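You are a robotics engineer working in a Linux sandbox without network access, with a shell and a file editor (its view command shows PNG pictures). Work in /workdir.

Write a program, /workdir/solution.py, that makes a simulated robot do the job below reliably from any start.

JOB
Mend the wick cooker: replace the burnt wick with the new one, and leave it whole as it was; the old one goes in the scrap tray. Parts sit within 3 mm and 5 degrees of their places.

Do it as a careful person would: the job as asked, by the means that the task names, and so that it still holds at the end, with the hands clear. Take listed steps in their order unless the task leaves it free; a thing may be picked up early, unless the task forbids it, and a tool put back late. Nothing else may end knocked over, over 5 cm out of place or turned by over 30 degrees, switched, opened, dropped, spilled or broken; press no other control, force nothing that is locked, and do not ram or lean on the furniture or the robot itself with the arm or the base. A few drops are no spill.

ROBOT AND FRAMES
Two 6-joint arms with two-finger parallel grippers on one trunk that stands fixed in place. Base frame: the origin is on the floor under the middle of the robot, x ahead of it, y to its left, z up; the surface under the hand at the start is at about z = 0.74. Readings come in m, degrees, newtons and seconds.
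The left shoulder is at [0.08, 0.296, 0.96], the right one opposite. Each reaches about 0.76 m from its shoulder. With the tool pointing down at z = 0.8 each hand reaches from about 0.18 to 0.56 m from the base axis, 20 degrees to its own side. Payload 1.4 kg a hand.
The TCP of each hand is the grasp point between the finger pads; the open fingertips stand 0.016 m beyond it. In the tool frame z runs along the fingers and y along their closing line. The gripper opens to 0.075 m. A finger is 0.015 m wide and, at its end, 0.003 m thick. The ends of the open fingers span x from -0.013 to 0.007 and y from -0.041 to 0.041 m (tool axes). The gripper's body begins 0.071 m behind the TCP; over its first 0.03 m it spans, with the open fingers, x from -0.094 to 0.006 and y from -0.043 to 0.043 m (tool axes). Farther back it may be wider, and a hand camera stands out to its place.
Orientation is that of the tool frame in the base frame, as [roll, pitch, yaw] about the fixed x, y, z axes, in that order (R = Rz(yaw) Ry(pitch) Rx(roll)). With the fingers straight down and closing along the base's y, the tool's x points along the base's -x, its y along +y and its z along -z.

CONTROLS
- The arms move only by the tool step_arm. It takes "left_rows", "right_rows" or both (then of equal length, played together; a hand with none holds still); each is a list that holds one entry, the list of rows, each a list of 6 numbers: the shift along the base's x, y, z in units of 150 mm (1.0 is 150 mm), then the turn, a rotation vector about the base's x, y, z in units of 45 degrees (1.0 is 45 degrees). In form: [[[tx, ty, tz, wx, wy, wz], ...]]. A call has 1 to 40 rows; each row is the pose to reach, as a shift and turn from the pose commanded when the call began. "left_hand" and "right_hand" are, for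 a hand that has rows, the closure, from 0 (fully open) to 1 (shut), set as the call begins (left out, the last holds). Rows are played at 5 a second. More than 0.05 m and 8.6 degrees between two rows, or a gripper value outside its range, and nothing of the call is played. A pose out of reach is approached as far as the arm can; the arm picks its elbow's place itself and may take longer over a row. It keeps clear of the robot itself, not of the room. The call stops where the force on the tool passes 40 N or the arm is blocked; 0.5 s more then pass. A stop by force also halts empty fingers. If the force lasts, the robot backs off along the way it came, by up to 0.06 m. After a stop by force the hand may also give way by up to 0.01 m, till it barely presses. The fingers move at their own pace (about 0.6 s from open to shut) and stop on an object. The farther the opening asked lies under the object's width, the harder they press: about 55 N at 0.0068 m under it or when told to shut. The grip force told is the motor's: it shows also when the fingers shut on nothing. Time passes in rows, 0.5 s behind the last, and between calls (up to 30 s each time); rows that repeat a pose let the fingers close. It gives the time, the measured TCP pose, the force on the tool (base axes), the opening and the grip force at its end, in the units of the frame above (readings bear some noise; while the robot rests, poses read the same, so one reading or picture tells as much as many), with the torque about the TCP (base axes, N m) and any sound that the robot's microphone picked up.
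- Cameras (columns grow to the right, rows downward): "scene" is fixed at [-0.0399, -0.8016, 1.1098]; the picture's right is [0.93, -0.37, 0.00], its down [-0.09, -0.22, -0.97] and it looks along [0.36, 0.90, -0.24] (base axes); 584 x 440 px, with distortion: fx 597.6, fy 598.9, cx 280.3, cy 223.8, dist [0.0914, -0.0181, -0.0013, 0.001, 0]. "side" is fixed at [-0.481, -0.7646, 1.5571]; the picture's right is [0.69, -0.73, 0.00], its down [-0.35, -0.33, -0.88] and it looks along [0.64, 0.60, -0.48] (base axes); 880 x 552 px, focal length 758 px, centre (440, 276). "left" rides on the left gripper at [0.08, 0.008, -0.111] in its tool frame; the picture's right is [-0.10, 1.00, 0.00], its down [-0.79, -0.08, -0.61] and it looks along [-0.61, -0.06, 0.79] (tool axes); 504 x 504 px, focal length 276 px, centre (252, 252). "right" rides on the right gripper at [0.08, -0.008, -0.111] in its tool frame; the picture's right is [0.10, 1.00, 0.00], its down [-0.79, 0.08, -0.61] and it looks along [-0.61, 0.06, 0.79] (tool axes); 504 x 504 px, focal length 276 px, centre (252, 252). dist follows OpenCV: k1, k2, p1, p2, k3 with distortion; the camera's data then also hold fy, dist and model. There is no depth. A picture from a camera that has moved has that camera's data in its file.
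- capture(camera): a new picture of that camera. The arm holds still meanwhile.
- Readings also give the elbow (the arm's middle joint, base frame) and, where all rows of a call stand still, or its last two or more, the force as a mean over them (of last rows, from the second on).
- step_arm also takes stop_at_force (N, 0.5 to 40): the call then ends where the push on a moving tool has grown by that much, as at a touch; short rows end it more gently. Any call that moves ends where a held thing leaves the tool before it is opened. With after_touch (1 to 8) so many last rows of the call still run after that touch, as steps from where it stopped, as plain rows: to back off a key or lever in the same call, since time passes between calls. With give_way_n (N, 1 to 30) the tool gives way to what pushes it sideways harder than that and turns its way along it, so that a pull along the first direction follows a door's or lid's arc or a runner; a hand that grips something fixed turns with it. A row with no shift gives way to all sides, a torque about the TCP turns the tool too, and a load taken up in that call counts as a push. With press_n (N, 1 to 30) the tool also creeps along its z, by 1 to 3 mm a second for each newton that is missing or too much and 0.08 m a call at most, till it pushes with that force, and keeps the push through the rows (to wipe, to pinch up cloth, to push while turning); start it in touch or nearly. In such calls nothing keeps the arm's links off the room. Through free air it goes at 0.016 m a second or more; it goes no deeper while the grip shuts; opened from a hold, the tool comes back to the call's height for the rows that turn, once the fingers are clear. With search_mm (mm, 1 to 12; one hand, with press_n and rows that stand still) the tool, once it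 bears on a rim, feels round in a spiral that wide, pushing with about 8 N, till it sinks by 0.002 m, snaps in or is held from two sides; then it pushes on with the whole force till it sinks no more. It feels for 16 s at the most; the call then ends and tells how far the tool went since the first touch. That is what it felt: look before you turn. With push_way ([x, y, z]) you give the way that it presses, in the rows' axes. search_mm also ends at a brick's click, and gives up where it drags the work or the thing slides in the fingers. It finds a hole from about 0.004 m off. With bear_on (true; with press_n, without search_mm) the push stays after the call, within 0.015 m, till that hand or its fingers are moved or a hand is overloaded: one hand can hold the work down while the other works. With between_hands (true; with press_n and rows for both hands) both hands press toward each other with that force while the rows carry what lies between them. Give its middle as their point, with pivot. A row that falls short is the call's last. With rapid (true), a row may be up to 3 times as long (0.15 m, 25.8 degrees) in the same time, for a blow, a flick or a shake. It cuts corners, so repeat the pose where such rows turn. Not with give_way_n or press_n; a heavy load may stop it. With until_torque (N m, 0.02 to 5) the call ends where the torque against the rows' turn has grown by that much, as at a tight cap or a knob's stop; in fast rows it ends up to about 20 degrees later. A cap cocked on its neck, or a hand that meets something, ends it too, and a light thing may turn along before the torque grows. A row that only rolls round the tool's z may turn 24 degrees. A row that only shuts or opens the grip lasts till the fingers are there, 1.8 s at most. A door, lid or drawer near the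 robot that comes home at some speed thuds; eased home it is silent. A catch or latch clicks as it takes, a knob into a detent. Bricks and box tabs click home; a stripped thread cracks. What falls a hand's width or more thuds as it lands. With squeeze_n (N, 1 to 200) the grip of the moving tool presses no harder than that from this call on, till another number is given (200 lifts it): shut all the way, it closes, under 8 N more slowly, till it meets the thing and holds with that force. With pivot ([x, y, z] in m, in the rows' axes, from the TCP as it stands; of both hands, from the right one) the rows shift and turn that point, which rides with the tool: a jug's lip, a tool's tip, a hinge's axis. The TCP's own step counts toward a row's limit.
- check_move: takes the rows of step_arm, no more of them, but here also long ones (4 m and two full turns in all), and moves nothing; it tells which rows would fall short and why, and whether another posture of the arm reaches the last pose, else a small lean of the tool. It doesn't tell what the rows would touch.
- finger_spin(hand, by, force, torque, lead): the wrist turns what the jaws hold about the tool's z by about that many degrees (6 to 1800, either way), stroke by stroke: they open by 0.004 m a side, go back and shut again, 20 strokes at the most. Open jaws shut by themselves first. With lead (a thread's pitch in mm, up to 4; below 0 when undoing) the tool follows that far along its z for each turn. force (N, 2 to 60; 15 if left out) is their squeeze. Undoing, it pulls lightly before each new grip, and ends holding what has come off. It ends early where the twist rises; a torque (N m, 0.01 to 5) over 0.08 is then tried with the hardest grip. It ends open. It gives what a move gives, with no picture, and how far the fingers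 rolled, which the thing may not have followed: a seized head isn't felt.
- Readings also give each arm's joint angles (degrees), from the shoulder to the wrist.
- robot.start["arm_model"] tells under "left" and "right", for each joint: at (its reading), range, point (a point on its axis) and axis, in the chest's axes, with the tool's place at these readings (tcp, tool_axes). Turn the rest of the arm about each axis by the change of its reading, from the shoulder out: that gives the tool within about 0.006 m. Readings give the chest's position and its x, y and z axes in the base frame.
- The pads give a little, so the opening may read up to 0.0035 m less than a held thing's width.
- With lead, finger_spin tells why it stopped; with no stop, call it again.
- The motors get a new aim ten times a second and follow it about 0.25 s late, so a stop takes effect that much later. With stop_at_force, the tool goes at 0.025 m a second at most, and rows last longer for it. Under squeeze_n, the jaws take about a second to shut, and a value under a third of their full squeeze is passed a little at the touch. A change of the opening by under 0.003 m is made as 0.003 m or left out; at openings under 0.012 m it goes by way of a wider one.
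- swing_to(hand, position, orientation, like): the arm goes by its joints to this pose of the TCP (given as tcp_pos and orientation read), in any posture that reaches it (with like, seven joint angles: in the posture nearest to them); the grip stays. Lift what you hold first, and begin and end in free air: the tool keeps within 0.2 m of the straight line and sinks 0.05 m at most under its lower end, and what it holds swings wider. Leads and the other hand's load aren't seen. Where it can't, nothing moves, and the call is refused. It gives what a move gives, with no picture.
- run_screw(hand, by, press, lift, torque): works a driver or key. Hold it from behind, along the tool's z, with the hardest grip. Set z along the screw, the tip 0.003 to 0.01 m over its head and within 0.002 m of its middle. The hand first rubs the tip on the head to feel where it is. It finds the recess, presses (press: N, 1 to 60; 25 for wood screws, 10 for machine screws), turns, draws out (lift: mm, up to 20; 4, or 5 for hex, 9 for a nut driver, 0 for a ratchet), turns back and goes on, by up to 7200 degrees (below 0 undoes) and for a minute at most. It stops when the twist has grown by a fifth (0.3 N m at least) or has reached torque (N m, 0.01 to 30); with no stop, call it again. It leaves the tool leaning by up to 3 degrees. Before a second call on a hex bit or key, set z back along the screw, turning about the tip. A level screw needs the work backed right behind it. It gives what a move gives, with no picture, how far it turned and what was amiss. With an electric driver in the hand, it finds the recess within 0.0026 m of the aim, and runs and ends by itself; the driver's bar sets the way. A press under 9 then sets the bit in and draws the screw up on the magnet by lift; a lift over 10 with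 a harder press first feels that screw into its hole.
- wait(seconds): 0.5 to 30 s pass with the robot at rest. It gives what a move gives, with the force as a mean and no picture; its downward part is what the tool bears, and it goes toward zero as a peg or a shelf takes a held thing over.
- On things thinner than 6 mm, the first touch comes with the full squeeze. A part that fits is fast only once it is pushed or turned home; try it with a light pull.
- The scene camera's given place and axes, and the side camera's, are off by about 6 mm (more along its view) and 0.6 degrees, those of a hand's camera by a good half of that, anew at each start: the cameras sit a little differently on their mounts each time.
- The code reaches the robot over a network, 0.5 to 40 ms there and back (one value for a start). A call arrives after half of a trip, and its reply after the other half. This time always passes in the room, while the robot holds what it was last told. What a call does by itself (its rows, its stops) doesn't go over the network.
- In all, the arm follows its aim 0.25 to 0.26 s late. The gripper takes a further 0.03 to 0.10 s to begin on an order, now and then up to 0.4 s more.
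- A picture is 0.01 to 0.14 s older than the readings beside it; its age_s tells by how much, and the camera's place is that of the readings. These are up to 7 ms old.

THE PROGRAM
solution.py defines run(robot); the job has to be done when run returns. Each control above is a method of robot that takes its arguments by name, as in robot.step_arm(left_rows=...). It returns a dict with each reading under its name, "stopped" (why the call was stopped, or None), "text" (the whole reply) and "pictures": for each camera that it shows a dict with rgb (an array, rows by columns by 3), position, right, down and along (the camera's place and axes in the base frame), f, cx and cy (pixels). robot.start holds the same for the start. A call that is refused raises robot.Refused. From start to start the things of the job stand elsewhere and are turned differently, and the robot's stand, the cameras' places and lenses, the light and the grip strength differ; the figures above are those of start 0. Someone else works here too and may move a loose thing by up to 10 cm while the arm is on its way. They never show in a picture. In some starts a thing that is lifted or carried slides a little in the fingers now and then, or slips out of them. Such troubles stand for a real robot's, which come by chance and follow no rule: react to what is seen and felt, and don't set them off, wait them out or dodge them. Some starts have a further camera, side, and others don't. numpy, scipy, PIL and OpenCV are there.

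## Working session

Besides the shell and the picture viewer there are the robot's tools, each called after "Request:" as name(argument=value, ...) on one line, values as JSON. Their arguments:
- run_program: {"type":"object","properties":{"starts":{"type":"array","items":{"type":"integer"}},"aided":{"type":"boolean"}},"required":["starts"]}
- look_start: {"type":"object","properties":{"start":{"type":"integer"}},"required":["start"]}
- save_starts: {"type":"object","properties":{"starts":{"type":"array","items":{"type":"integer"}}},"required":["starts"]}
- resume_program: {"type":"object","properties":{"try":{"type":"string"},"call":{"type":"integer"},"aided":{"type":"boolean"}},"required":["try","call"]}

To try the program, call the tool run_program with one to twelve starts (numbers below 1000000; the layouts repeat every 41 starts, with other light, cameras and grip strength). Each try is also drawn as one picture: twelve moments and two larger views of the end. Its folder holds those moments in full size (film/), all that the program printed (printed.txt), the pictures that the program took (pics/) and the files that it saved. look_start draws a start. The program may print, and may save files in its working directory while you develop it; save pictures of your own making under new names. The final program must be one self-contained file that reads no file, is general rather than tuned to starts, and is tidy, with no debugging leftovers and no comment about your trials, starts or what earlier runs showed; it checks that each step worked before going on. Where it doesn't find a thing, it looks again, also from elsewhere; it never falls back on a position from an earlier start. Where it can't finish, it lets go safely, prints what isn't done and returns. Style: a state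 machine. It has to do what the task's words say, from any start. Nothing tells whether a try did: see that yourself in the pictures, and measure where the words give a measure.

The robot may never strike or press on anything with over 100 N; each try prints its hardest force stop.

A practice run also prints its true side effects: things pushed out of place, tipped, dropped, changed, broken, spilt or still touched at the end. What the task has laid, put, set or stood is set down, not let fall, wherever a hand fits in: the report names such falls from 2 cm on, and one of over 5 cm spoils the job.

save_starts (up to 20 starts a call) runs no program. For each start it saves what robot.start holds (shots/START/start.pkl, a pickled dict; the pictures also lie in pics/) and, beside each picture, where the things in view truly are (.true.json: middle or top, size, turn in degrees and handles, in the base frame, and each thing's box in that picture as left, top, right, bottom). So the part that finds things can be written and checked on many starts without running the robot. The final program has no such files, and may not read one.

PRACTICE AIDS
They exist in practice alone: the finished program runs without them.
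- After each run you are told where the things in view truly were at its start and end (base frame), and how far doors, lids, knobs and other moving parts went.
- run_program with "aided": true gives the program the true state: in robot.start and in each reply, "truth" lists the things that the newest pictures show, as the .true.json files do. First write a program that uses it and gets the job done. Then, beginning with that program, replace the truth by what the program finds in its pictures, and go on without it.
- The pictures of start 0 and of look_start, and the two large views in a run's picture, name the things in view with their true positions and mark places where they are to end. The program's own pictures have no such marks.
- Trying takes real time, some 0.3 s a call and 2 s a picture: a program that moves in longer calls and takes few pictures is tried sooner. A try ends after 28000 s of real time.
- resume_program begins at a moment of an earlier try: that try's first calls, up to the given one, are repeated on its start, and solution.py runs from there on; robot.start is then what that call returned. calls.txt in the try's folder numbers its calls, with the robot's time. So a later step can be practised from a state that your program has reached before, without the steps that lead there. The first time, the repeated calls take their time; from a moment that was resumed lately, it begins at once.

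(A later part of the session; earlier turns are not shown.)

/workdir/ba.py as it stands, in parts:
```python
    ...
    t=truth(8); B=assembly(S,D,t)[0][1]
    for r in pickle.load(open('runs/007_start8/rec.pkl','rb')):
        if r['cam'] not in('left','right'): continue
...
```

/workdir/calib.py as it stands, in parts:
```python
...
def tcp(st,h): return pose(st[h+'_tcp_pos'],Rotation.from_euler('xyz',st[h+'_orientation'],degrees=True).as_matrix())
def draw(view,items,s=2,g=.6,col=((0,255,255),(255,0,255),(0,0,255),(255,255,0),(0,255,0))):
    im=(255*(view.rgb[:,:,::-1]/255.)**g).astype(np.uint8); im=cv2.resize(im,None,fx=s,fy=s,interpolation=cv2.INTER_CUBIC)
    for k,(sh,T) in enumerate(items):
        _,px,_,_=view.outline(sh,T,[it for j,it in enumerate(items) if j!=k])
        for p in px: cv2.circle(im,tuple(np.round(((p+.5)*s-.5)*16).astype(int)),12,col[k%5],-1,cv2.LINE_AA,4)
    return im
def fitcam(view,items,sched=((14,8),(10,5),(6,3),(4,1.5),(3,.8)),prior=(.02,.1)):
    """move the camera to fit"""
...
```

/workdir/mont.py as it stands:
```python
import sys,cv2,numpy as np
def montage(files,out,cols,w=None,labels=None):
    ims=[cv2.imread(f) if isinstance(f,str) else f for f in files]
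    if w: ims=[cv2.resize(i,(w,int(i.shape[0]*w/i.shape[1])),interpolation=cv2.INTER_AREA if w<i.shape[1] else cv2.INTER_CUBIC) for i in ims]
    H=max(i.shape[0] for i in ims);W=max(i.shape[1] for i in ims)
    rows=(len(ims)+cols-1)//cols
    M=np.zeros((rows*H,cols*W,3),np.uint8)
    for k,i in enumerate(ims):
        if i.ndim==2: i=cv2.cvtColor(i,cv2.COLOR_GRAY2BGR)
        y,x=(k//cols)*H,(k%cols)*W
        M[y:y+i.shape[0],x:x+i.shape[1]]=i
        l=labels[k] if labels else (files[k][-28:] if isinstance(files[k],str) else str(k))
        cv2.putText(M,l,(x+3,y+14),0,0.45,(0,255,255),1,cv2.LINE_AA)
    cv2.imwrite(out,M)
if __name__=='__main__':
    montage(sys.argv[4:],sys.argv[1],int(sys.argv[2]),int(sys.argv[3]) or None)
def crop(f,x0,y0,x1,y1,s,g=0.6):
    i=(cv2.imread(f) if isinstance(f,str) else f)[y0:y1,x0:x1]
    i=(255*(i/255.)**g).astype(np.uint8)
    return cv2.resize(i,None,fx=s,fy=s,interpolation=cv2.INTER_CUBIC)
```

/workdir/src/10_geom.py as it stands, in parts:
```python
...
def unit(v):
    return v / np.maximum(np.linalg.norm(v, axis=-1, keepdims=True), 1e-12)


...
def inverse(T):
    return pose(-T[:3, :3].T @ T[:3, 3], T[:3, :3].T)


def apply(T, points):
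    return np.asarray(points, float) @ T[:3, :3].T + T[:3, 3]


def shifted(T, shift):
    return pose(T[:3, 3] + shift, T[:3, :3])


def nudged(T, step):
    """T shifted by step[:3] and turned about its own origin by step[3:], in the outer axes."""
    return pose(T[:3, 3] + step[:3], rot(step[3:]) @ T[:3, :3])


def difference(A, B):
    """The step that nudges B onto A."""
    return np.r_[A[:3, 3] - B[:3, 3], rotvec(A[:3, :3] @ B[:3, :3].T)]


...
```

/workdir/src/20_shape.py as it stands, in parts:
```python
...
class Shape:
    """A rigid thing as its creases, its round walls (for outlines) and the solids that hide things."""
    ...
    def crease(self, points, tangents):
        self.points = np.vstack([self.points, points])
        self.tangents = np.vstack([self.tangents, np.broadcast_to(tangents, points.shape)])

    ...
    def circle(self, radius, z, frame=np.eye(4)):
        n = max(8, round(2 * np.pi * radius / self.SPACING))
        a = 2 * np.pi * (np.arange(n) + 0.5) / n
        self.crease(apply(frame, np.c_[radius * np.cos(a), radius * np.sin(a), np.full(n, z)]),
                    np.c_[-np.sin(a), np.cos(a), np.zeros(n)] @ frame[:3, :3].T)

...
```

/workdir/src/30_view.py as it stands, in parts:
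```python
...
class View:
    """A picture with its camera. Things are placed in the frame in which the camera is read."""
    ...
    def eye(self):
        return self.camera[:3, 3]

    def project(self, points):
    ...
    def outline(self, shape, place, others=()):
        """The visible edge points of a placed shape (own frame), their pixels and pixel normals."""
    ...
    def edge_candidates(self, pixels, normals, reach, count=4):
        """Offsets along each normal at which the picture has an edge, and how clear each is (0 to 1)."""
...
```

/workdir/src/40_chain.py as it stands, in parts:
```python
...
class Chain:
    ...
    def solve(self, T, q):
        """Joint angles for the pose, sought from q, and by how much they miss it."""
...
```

View /workdir/v/a.png

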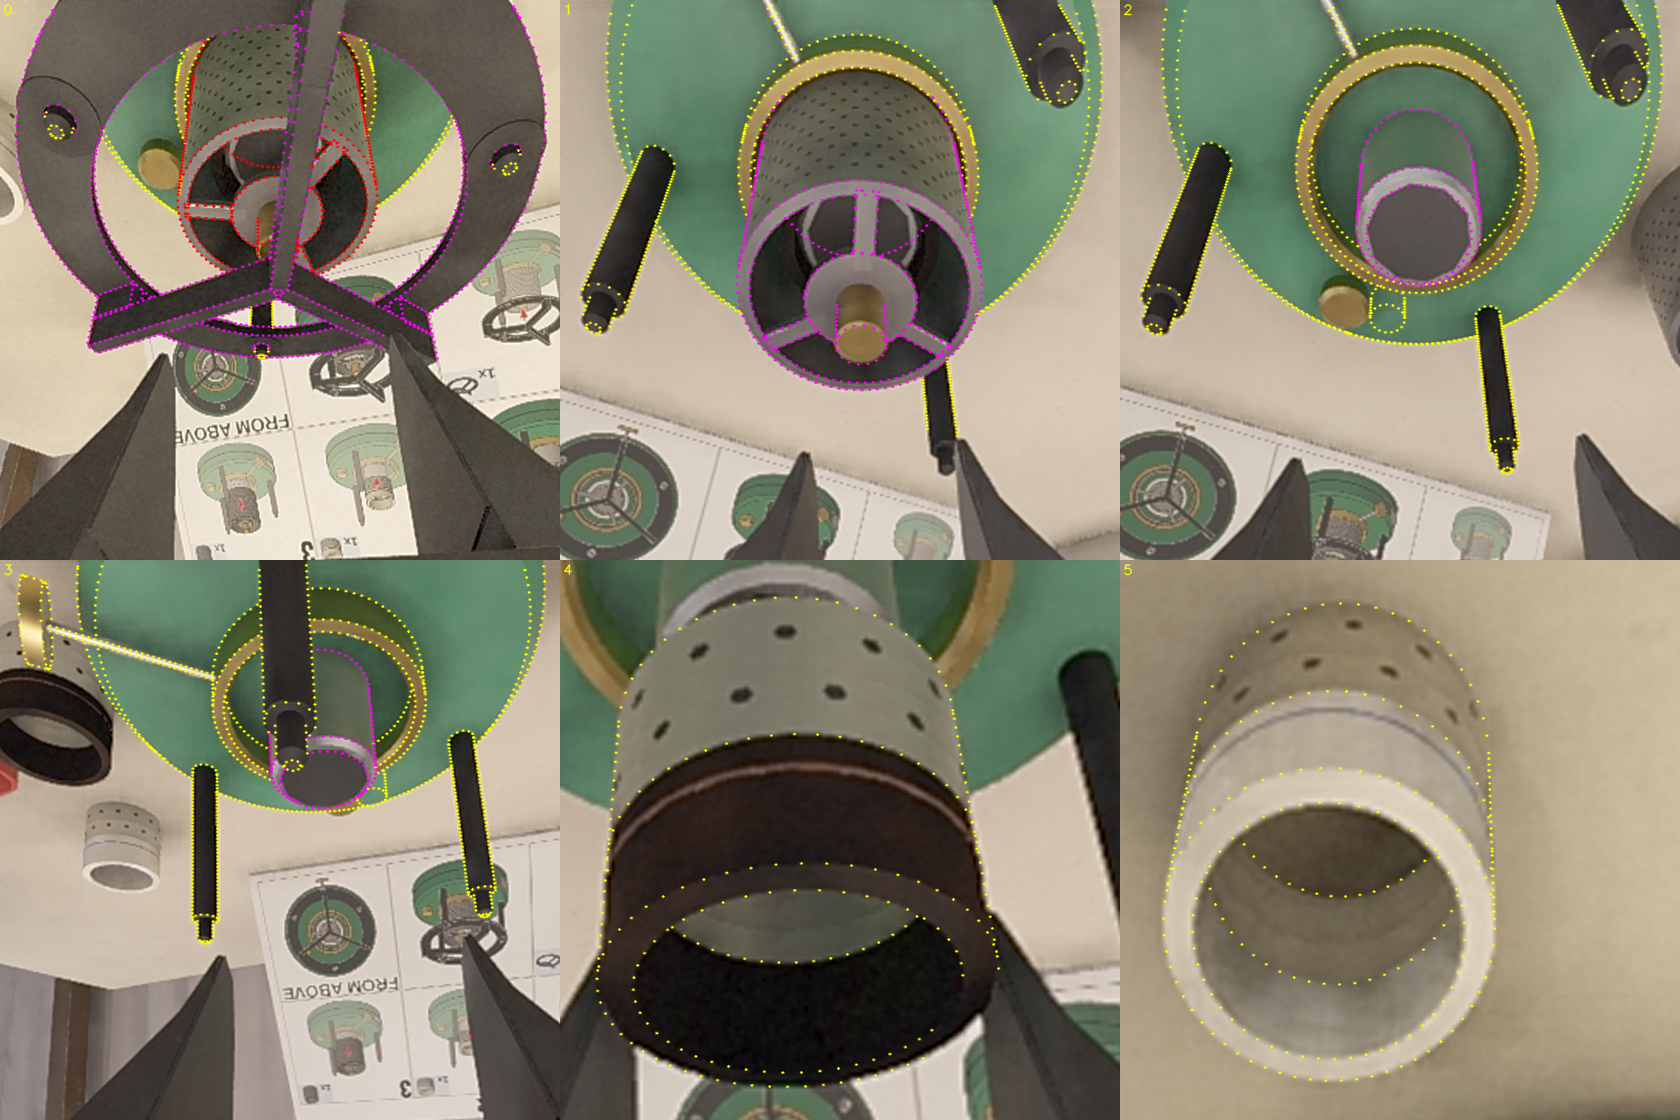

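```bash
cd /workdir; python3 - <<'E'
import json
d=json.load(open('dims.json')); d.update(capA=30,capr=11,capR=64,capz=66,hubz=76,rodr=2); json.dump(d,open('dims.json','w'))
E
python3 ba.py | tail -1; python3 - <<'E'
from calib import *
from mont import *
np.set_printoptions(suppress=True,precision=4,linewidth=160)
for s in range(8):
    d=pickle.load(open(f'shots/{s}/start.pkl','rb'))
    for h in ('left','right'):
        v=View(d['pictures'][h]); M=inverse(tcp(d,h))@v.camera
        print(s,h,M[:3,3],M[:3,2],v.focal,v.centre,v.rgb.shape,v.dist)
ims=[]
for s,h in ((3,'left'),(9,'right')):
    d=pickle.load(open(f'shots/{s}/start.pkl','rb')); v=View(d['pictures'][h]); T=tcp(d,h)
    im=crop(v.rgb[:,:,::-1],0,0,504,504,3,.45)
    for sg in(-1,1):
        for x,z in((.007,.016),(-.013,.016),(0,0),(.006,-.071),(-.094,-.071)):
            p=v.project(apply(T,[[x,sg*.0375,z]]))[0]; cv2.circle(im,tuple(((p+.5)*3).astype(int)),3,(0,255,255),-1)
    ims.append(im[560:1400])
montage(ims,'v/a.png',1)
E
```

```text
{'R': 95.05, 'zb': 4.38, 'zs': 25.98, 'zc': 48.23, 'Rt': 89.05, 'zt': 55.09, 'cro': 46.01, 'cri': 41.62, 'cz': 68.96, 'legR': 79.14, 'legr': 6.34, 'legz': 139.95, 'pinr': 3.76, 'pinz': 149.68, 'pint': 1.9, 'a0': 89.98, 'a1': 209.99, 'a2': 330.02, 'capR': 68.24, 'capA': 31.79, 'capr': 11.9, 'capz': 63.9, 'kr': 12.77, 'k0': 103.98, 'k1': 110.07, 'kz': 62.3, 'rodr': 0.75, 'so': 90.02, 'si': 68.0, 'sz': 5.79, 'bw': 3.2, 'bz0': 18.34, 'bz1': 33.29, 'bR': 88.89, 'fR': 68.1, 'hr': 4.28, 'co': 39.06, 'ci': 35.31, 'cH': 79.53, 'hubr': 18.12, 'hubz': 79.48, 'knr': 7.68, 'knz': 99.06, 'c0': 55.23, 'spw': 3.06, 'spA': -0.02, 'wo': 27.95, 'wi': 23.08, 'wH': 49.97, 'ws': 27.95, 'wz': 28.11, 'w0': 54.88, 'tubo': 22.45, 'tubt': 18.44, 'tubz': 95.79, 'tubH': 98.81}
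0 left [ 0.0809  0.0081 -0.1112] [-0.6096 -0.0605  0.7904] [275.8 275.8] [251.5 251.5] (504, 504, 3) None
0 right [ 0.0811 -0.0089 -0.1102] [-0.6085  0.0583  0.7914] [275.8 275.8] [251.5 251.5] (504, 504, 3) None
1 left [ 0.0799  0.0081 -0.1111] [-0.6082 -0.0617  0.7914] [275.8 275.8] [251.5 251.5] (504, 504, 3) None
1 right [ 0.0814 -0.0072 -0.1102] [-0.6079  0.0577  0.7919] [275.8 275.8] [251.5 251.5] (504, 504, 3) None
2 left [ 0.0796  0.0076 -0.1109] [-0.6087 -0.0605  0.7911] [275.8 275.8] [251.5 251.5] (504, 504, 3) None
2 right [ 0.0806 -0.0064 -0.1104] [-0.6092  0.0585  0.7909] [275.8 275.8] [251.5 251.5] (504, 504, 3) None
3 left [ 0.0804  0.0072 -0.1112] [-0.6102 -0.0596  0.79  ] [275.8 275.8] [251.5 251.5] (504, 504, 3) None
3 right [ 0.0792 -0.0071 -0.1101] [-0.6092  0.0602  0.7908] [275.8 275.8] [251.5 251.5] (504, 504, 3) None
4 left [ 0.0807  0.0079 -0.1113] [-0.6097 -0.0597  0.7904] [275.8 275.8] [251.5 251.5] (504, 504, 3) None
4 right [ 0.0797 -0.0091 -0.1103] [-0.6089  0.0607  0.7909] [275.8 275.8] [251.5 251.5] (504, 504, 3) None
5 left [ 0.0808  0.0078 -0.111 ] [-0.6086 -0.0607  0.7911] [275.8 275.8] [251.5 251.5] (504, 504, 3) None
5 right [ 0.0791 -0.0089 -0.1104] [-0.6079  0.058   0.7919] [275.8 275.8] [251.5 251.5] (504, 504, 3) None
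6 left [ 0.0801  0.0083 -0.1114] [-0.6079 -0.0608  0.7917] [275.8 275.8] [251.5 251.5] (504, 504, 3) None
6 right [ 0.0814 -0.0084 -0.1104] [-0.6088  0.0587  0.7912] [275.8 275.8] [251.5 251.5] (504, 504, 3) None
7 left [ 0.0803  0.0078 -0.111 ] [-0.61   -0.059   0.7902] [275.8 275.8] [251.5 251.5] (504, 504, 3) None
7 right [ 0.0801 -0.0064 -0.11  ] [-0.6101  0.06    0.7901] [275.8 275.8] [251.5 251.5] (504, 504, 3) None
```

View /workdir/v/a.png

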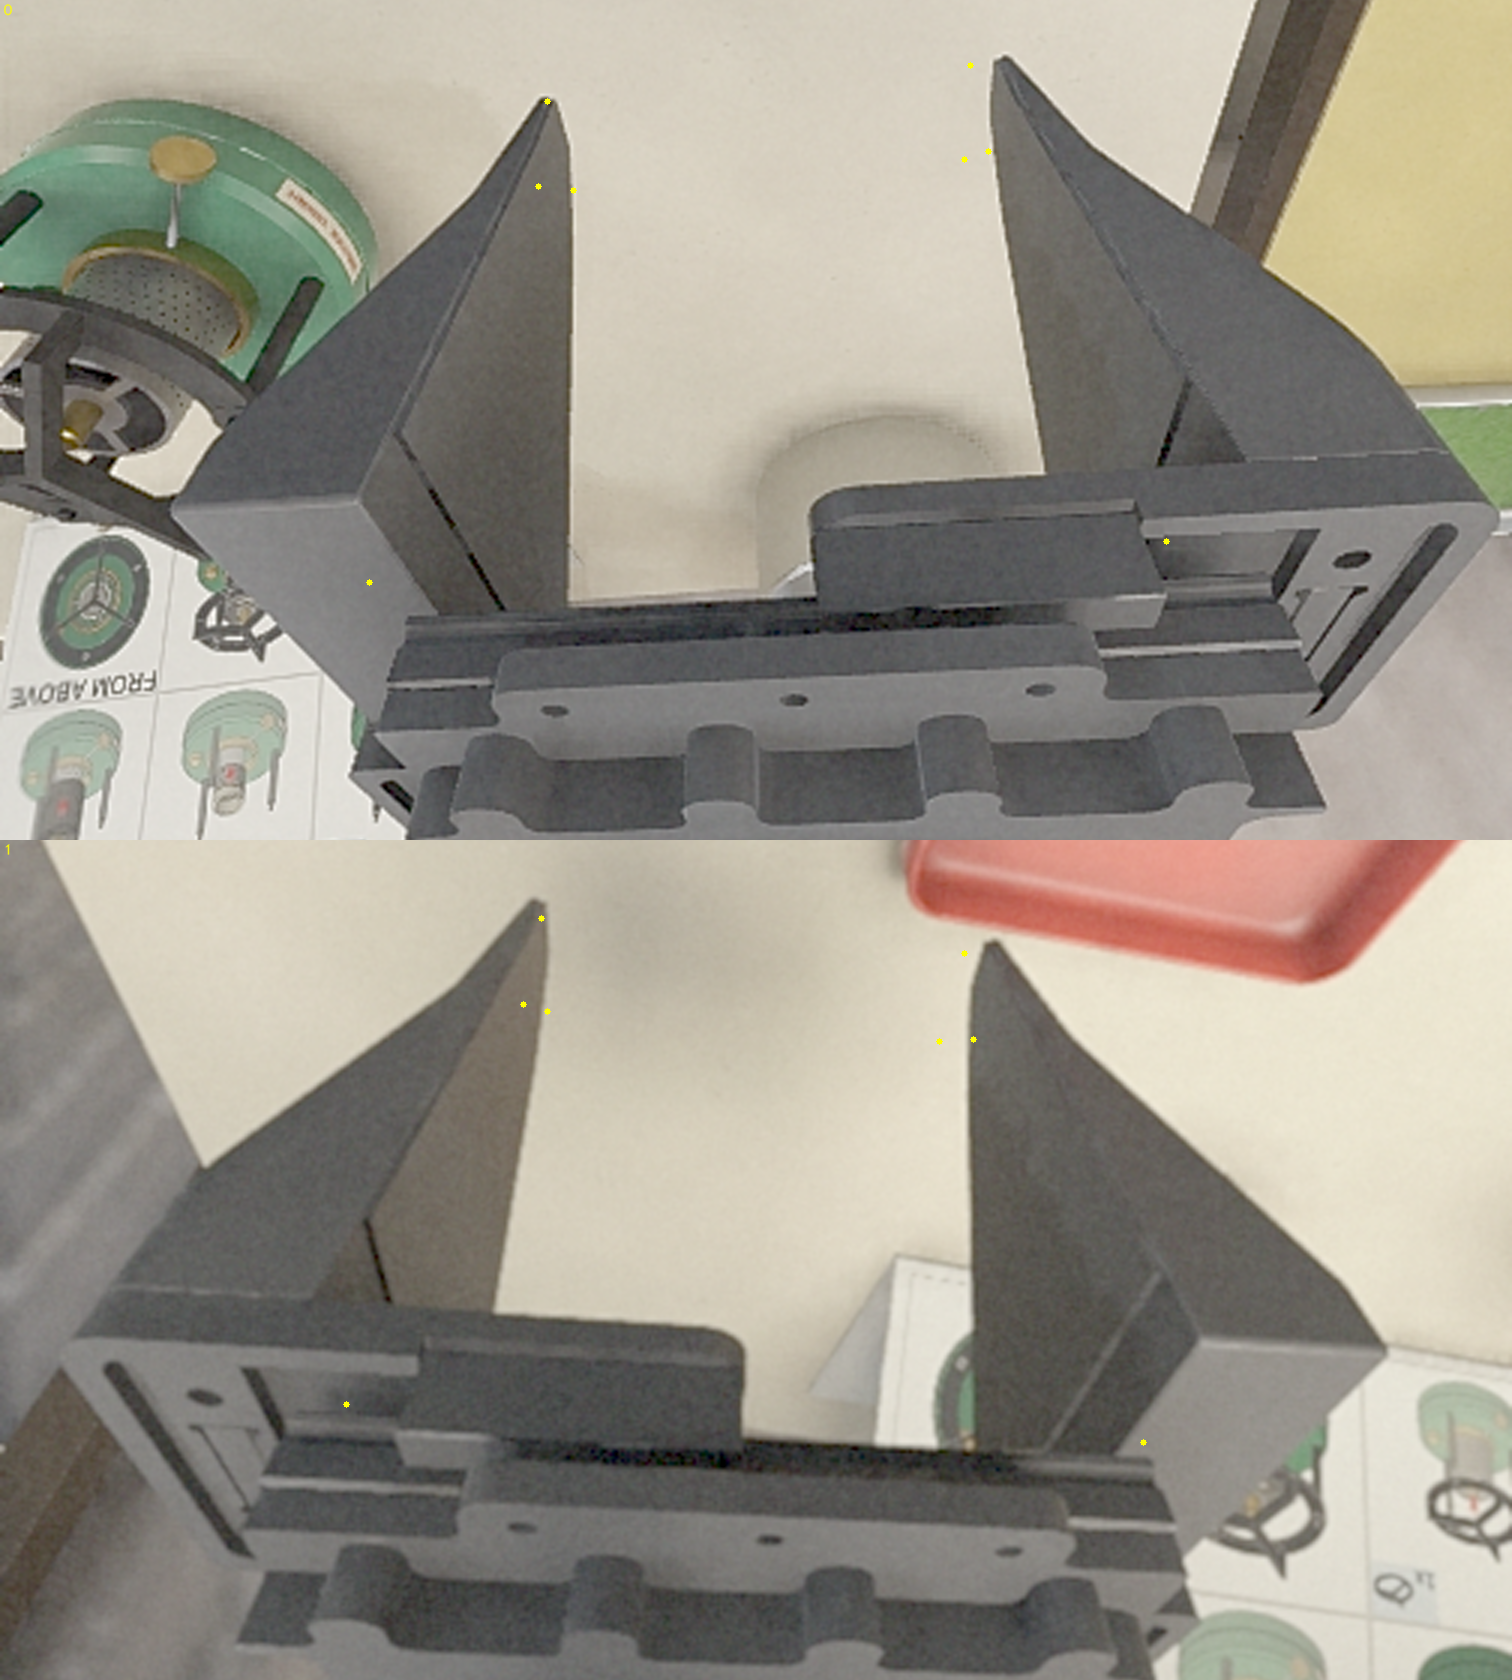

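```bash
cd /workdir; cat > baf.py <<'E'
from calib import *
from mont import *
np.set_printoptions(suppress=True,precision=2,linewidth=160)
V=np.array([[7,3,16],[7,8,-8],[7,21,-48],[7,0.5,16],[-9,0.5,15],[-20,0.5,3],[-60,0.5,-42],[7,0.5,-58],[7,21,-58]],float)
E=[(0,1),(1,2),(3,4),(4,5),(5,6),(3,7),(0,3)]
def model(V,op,side):
    s=Shape(); s.SPACING=.0015
    for sg in(-1,1):
        W=(V*1e-3+[0,op/2,0])*[1,sg,1]
        for i,j in E+([(7,8)] if sg==(-1 if side=='left' else 1) else []):
            n=N[(i,j)]; s.crease(W[i]+np.outer((np.arange(n)+.5)/n,W[j]-W[i]),unit(W[j]-W[i]))
    return s
N={(i,j):max(3,round(np.linalg.norm(V[i]-V[j])/1.5)) for i,j in E+[(7,8)]}
obs=[]
for s in range(41):
    d=pickle.load(open(f'shots/{s}/start.pkl','rb'))
    for h in ('left','right'):
        v=View(d['pictures'][h]); v.camera=inverse(tcp(d,h))@v.camera; C0=v.camera.copy()
        best=[]
        for dx,dy in itertools.product((-.004,0,.004),repeat=2):
            v.camera=shifted(C0,C0[:3,:3]@[dx,dy,0]); q=fitcam(v,[(model(V,.075,h),np.eye(4))],((10,5),(6,3),(4,2)),(.005,.007)); best.append((q[0],v.camera))
        v.camera=max(best,key=lambda b:b[0])[1]
        obs.append((v,C0,h))
V0=V.copy(); sig=np.ones_like(V)*4; sig[[0,1,2,3,7,8],0]=.5; sig[[0,3],2]=.7; sig[[3,4,5,6,7],1]=.7
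for reach,sg in ((8,4),(6,3),(5,2),(4,1.5),(3,1),(3,.8),(3,.7),(3,.7)):
    H=np.diag(sig.ravel()**-2); g=H@(V0-V).ravel(); back=[];qs=[]
    Ms={h:[model(V,.075,h)]+[model(V+1e-3*e.reshape(V.shape),.075,h) for e in np.eye(V.size)] for h in('left','right')}
    for v,C0,h in obs:
        p,px,n,keep=v.outline(Ms[h][0],np.eye(4)); off,st=v.edge_candidates(px,n,reach); J=[];C=v.camera
        for a in range(6):
            v.camera=nudged(C,np.eye(6)[a]*1e-5); J.append(((v.project(p)-px)*n).sum(1)/1e-5)
        v.camera=C
        for m in Ms[h][1:]: J.append(((v.project(m.points[keep])-px)*n).sum(1)/1e-3)
        A=np.array(J).T; w=st*np.exp(-.5*(off/sg)**2); w/=w.sum(1,keepdims=True)+.15; qs.append((st*(abs(off)<1)).max(1).mean())
        Hh=A.T@(A*w.sum(1)[:,None])/4; gg=A.T@(w*off).sum(1)/4; L=np.diag([.003**-2]*3+[.005**-2]*3); Hh[:6,:6]+=L; gg[:6]+=L@difference(C0,C)
        Hc=np.linalg.inv(Hh[:6,:6]); H+=Hh[6:,6:]-Hh[6:,:6]@Hc@Hh[:6,6:]; g+=gg[6:]-Hh[6:,:6]@Hc@gg[:6]; back.append((Hc,Hh[:6,6:],gg[:6]))
    dx=np.linalg.solve(H,g); V+=dx.reshape(V.shape)
    for o,(Hc,Hx,gg) in zip(obs,back): o[0].camera=nudged(o[0].camera,Hc@(gg-Hx@dx))
print(np.sort(qs)[[0,1,2,5,20,41,80]]); print(V)
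dd=np.array([difference(v.camera,C0)*np.repeat([1e3,57.3],3) for v,C0,h in obs]); print(dd[0::2].mean(0),dd[1::2].mean(0),dd.std(0),abs(dd).max(0))
o=np.argsort(qs)
montage([draw(obs[i][0],[(Ms[obs[i][2]][0],np.eye(4))],3,.5)[520:1200,100:1500] for i in (o[0],o[41])],'v/a.png',1)
rec=pickle.load(open('runs/007_start8/rec.pkl','rb'))
print(np.array([(inverse(r['L'])@View(r['pic']).camera)[:3,3]*1e3 for r in rec if r['cam']=='left'])[::6])
E
time python3 baf.py
```

```text
[0.49 0.51 0.55 0.58 0.67 0.73 0.83]
[[  6.52   2.08  15.94]
 [  6.37   7.21 -11.63]
 [  6.62  22.1  -47.73]
 [  5.56  -0.54  14.48]
 [ -5.39   0.07  15.96]
 [-17.28   0.03   2.25]
 [-56.04   2.37 -42.27]
 [  9.4    2.71 -62.97]
 [  7.17  22.44 -61.43]]
[ 0.68 -0.43  0.7   0.01  0.05 -0.02] [-0.51  0.44  0.17 -0.06 -0.01 -0.08] [3.01 2.24 3.48 0.17 0.11 0.15] [9.38 5.45 8.39 0.42 0.35 0.38]
[[  80.38    8.24 -111.11]
 [  80.35    8.18 -111.12]
 [  80.36    8.21 -111.31]
 [  80.43    8.71 -111.12]
 [  80.29    8.47 -111.05]
 [  80.56    8.5  -111.31]
 [  80.52    8.4  -111.4 ]
 [  80.6     8.62 -111.28]
 [  80.42    8.21 -111.23]]
real	0m9.240s
user	0m9.106s
sys	0m0.298s
```

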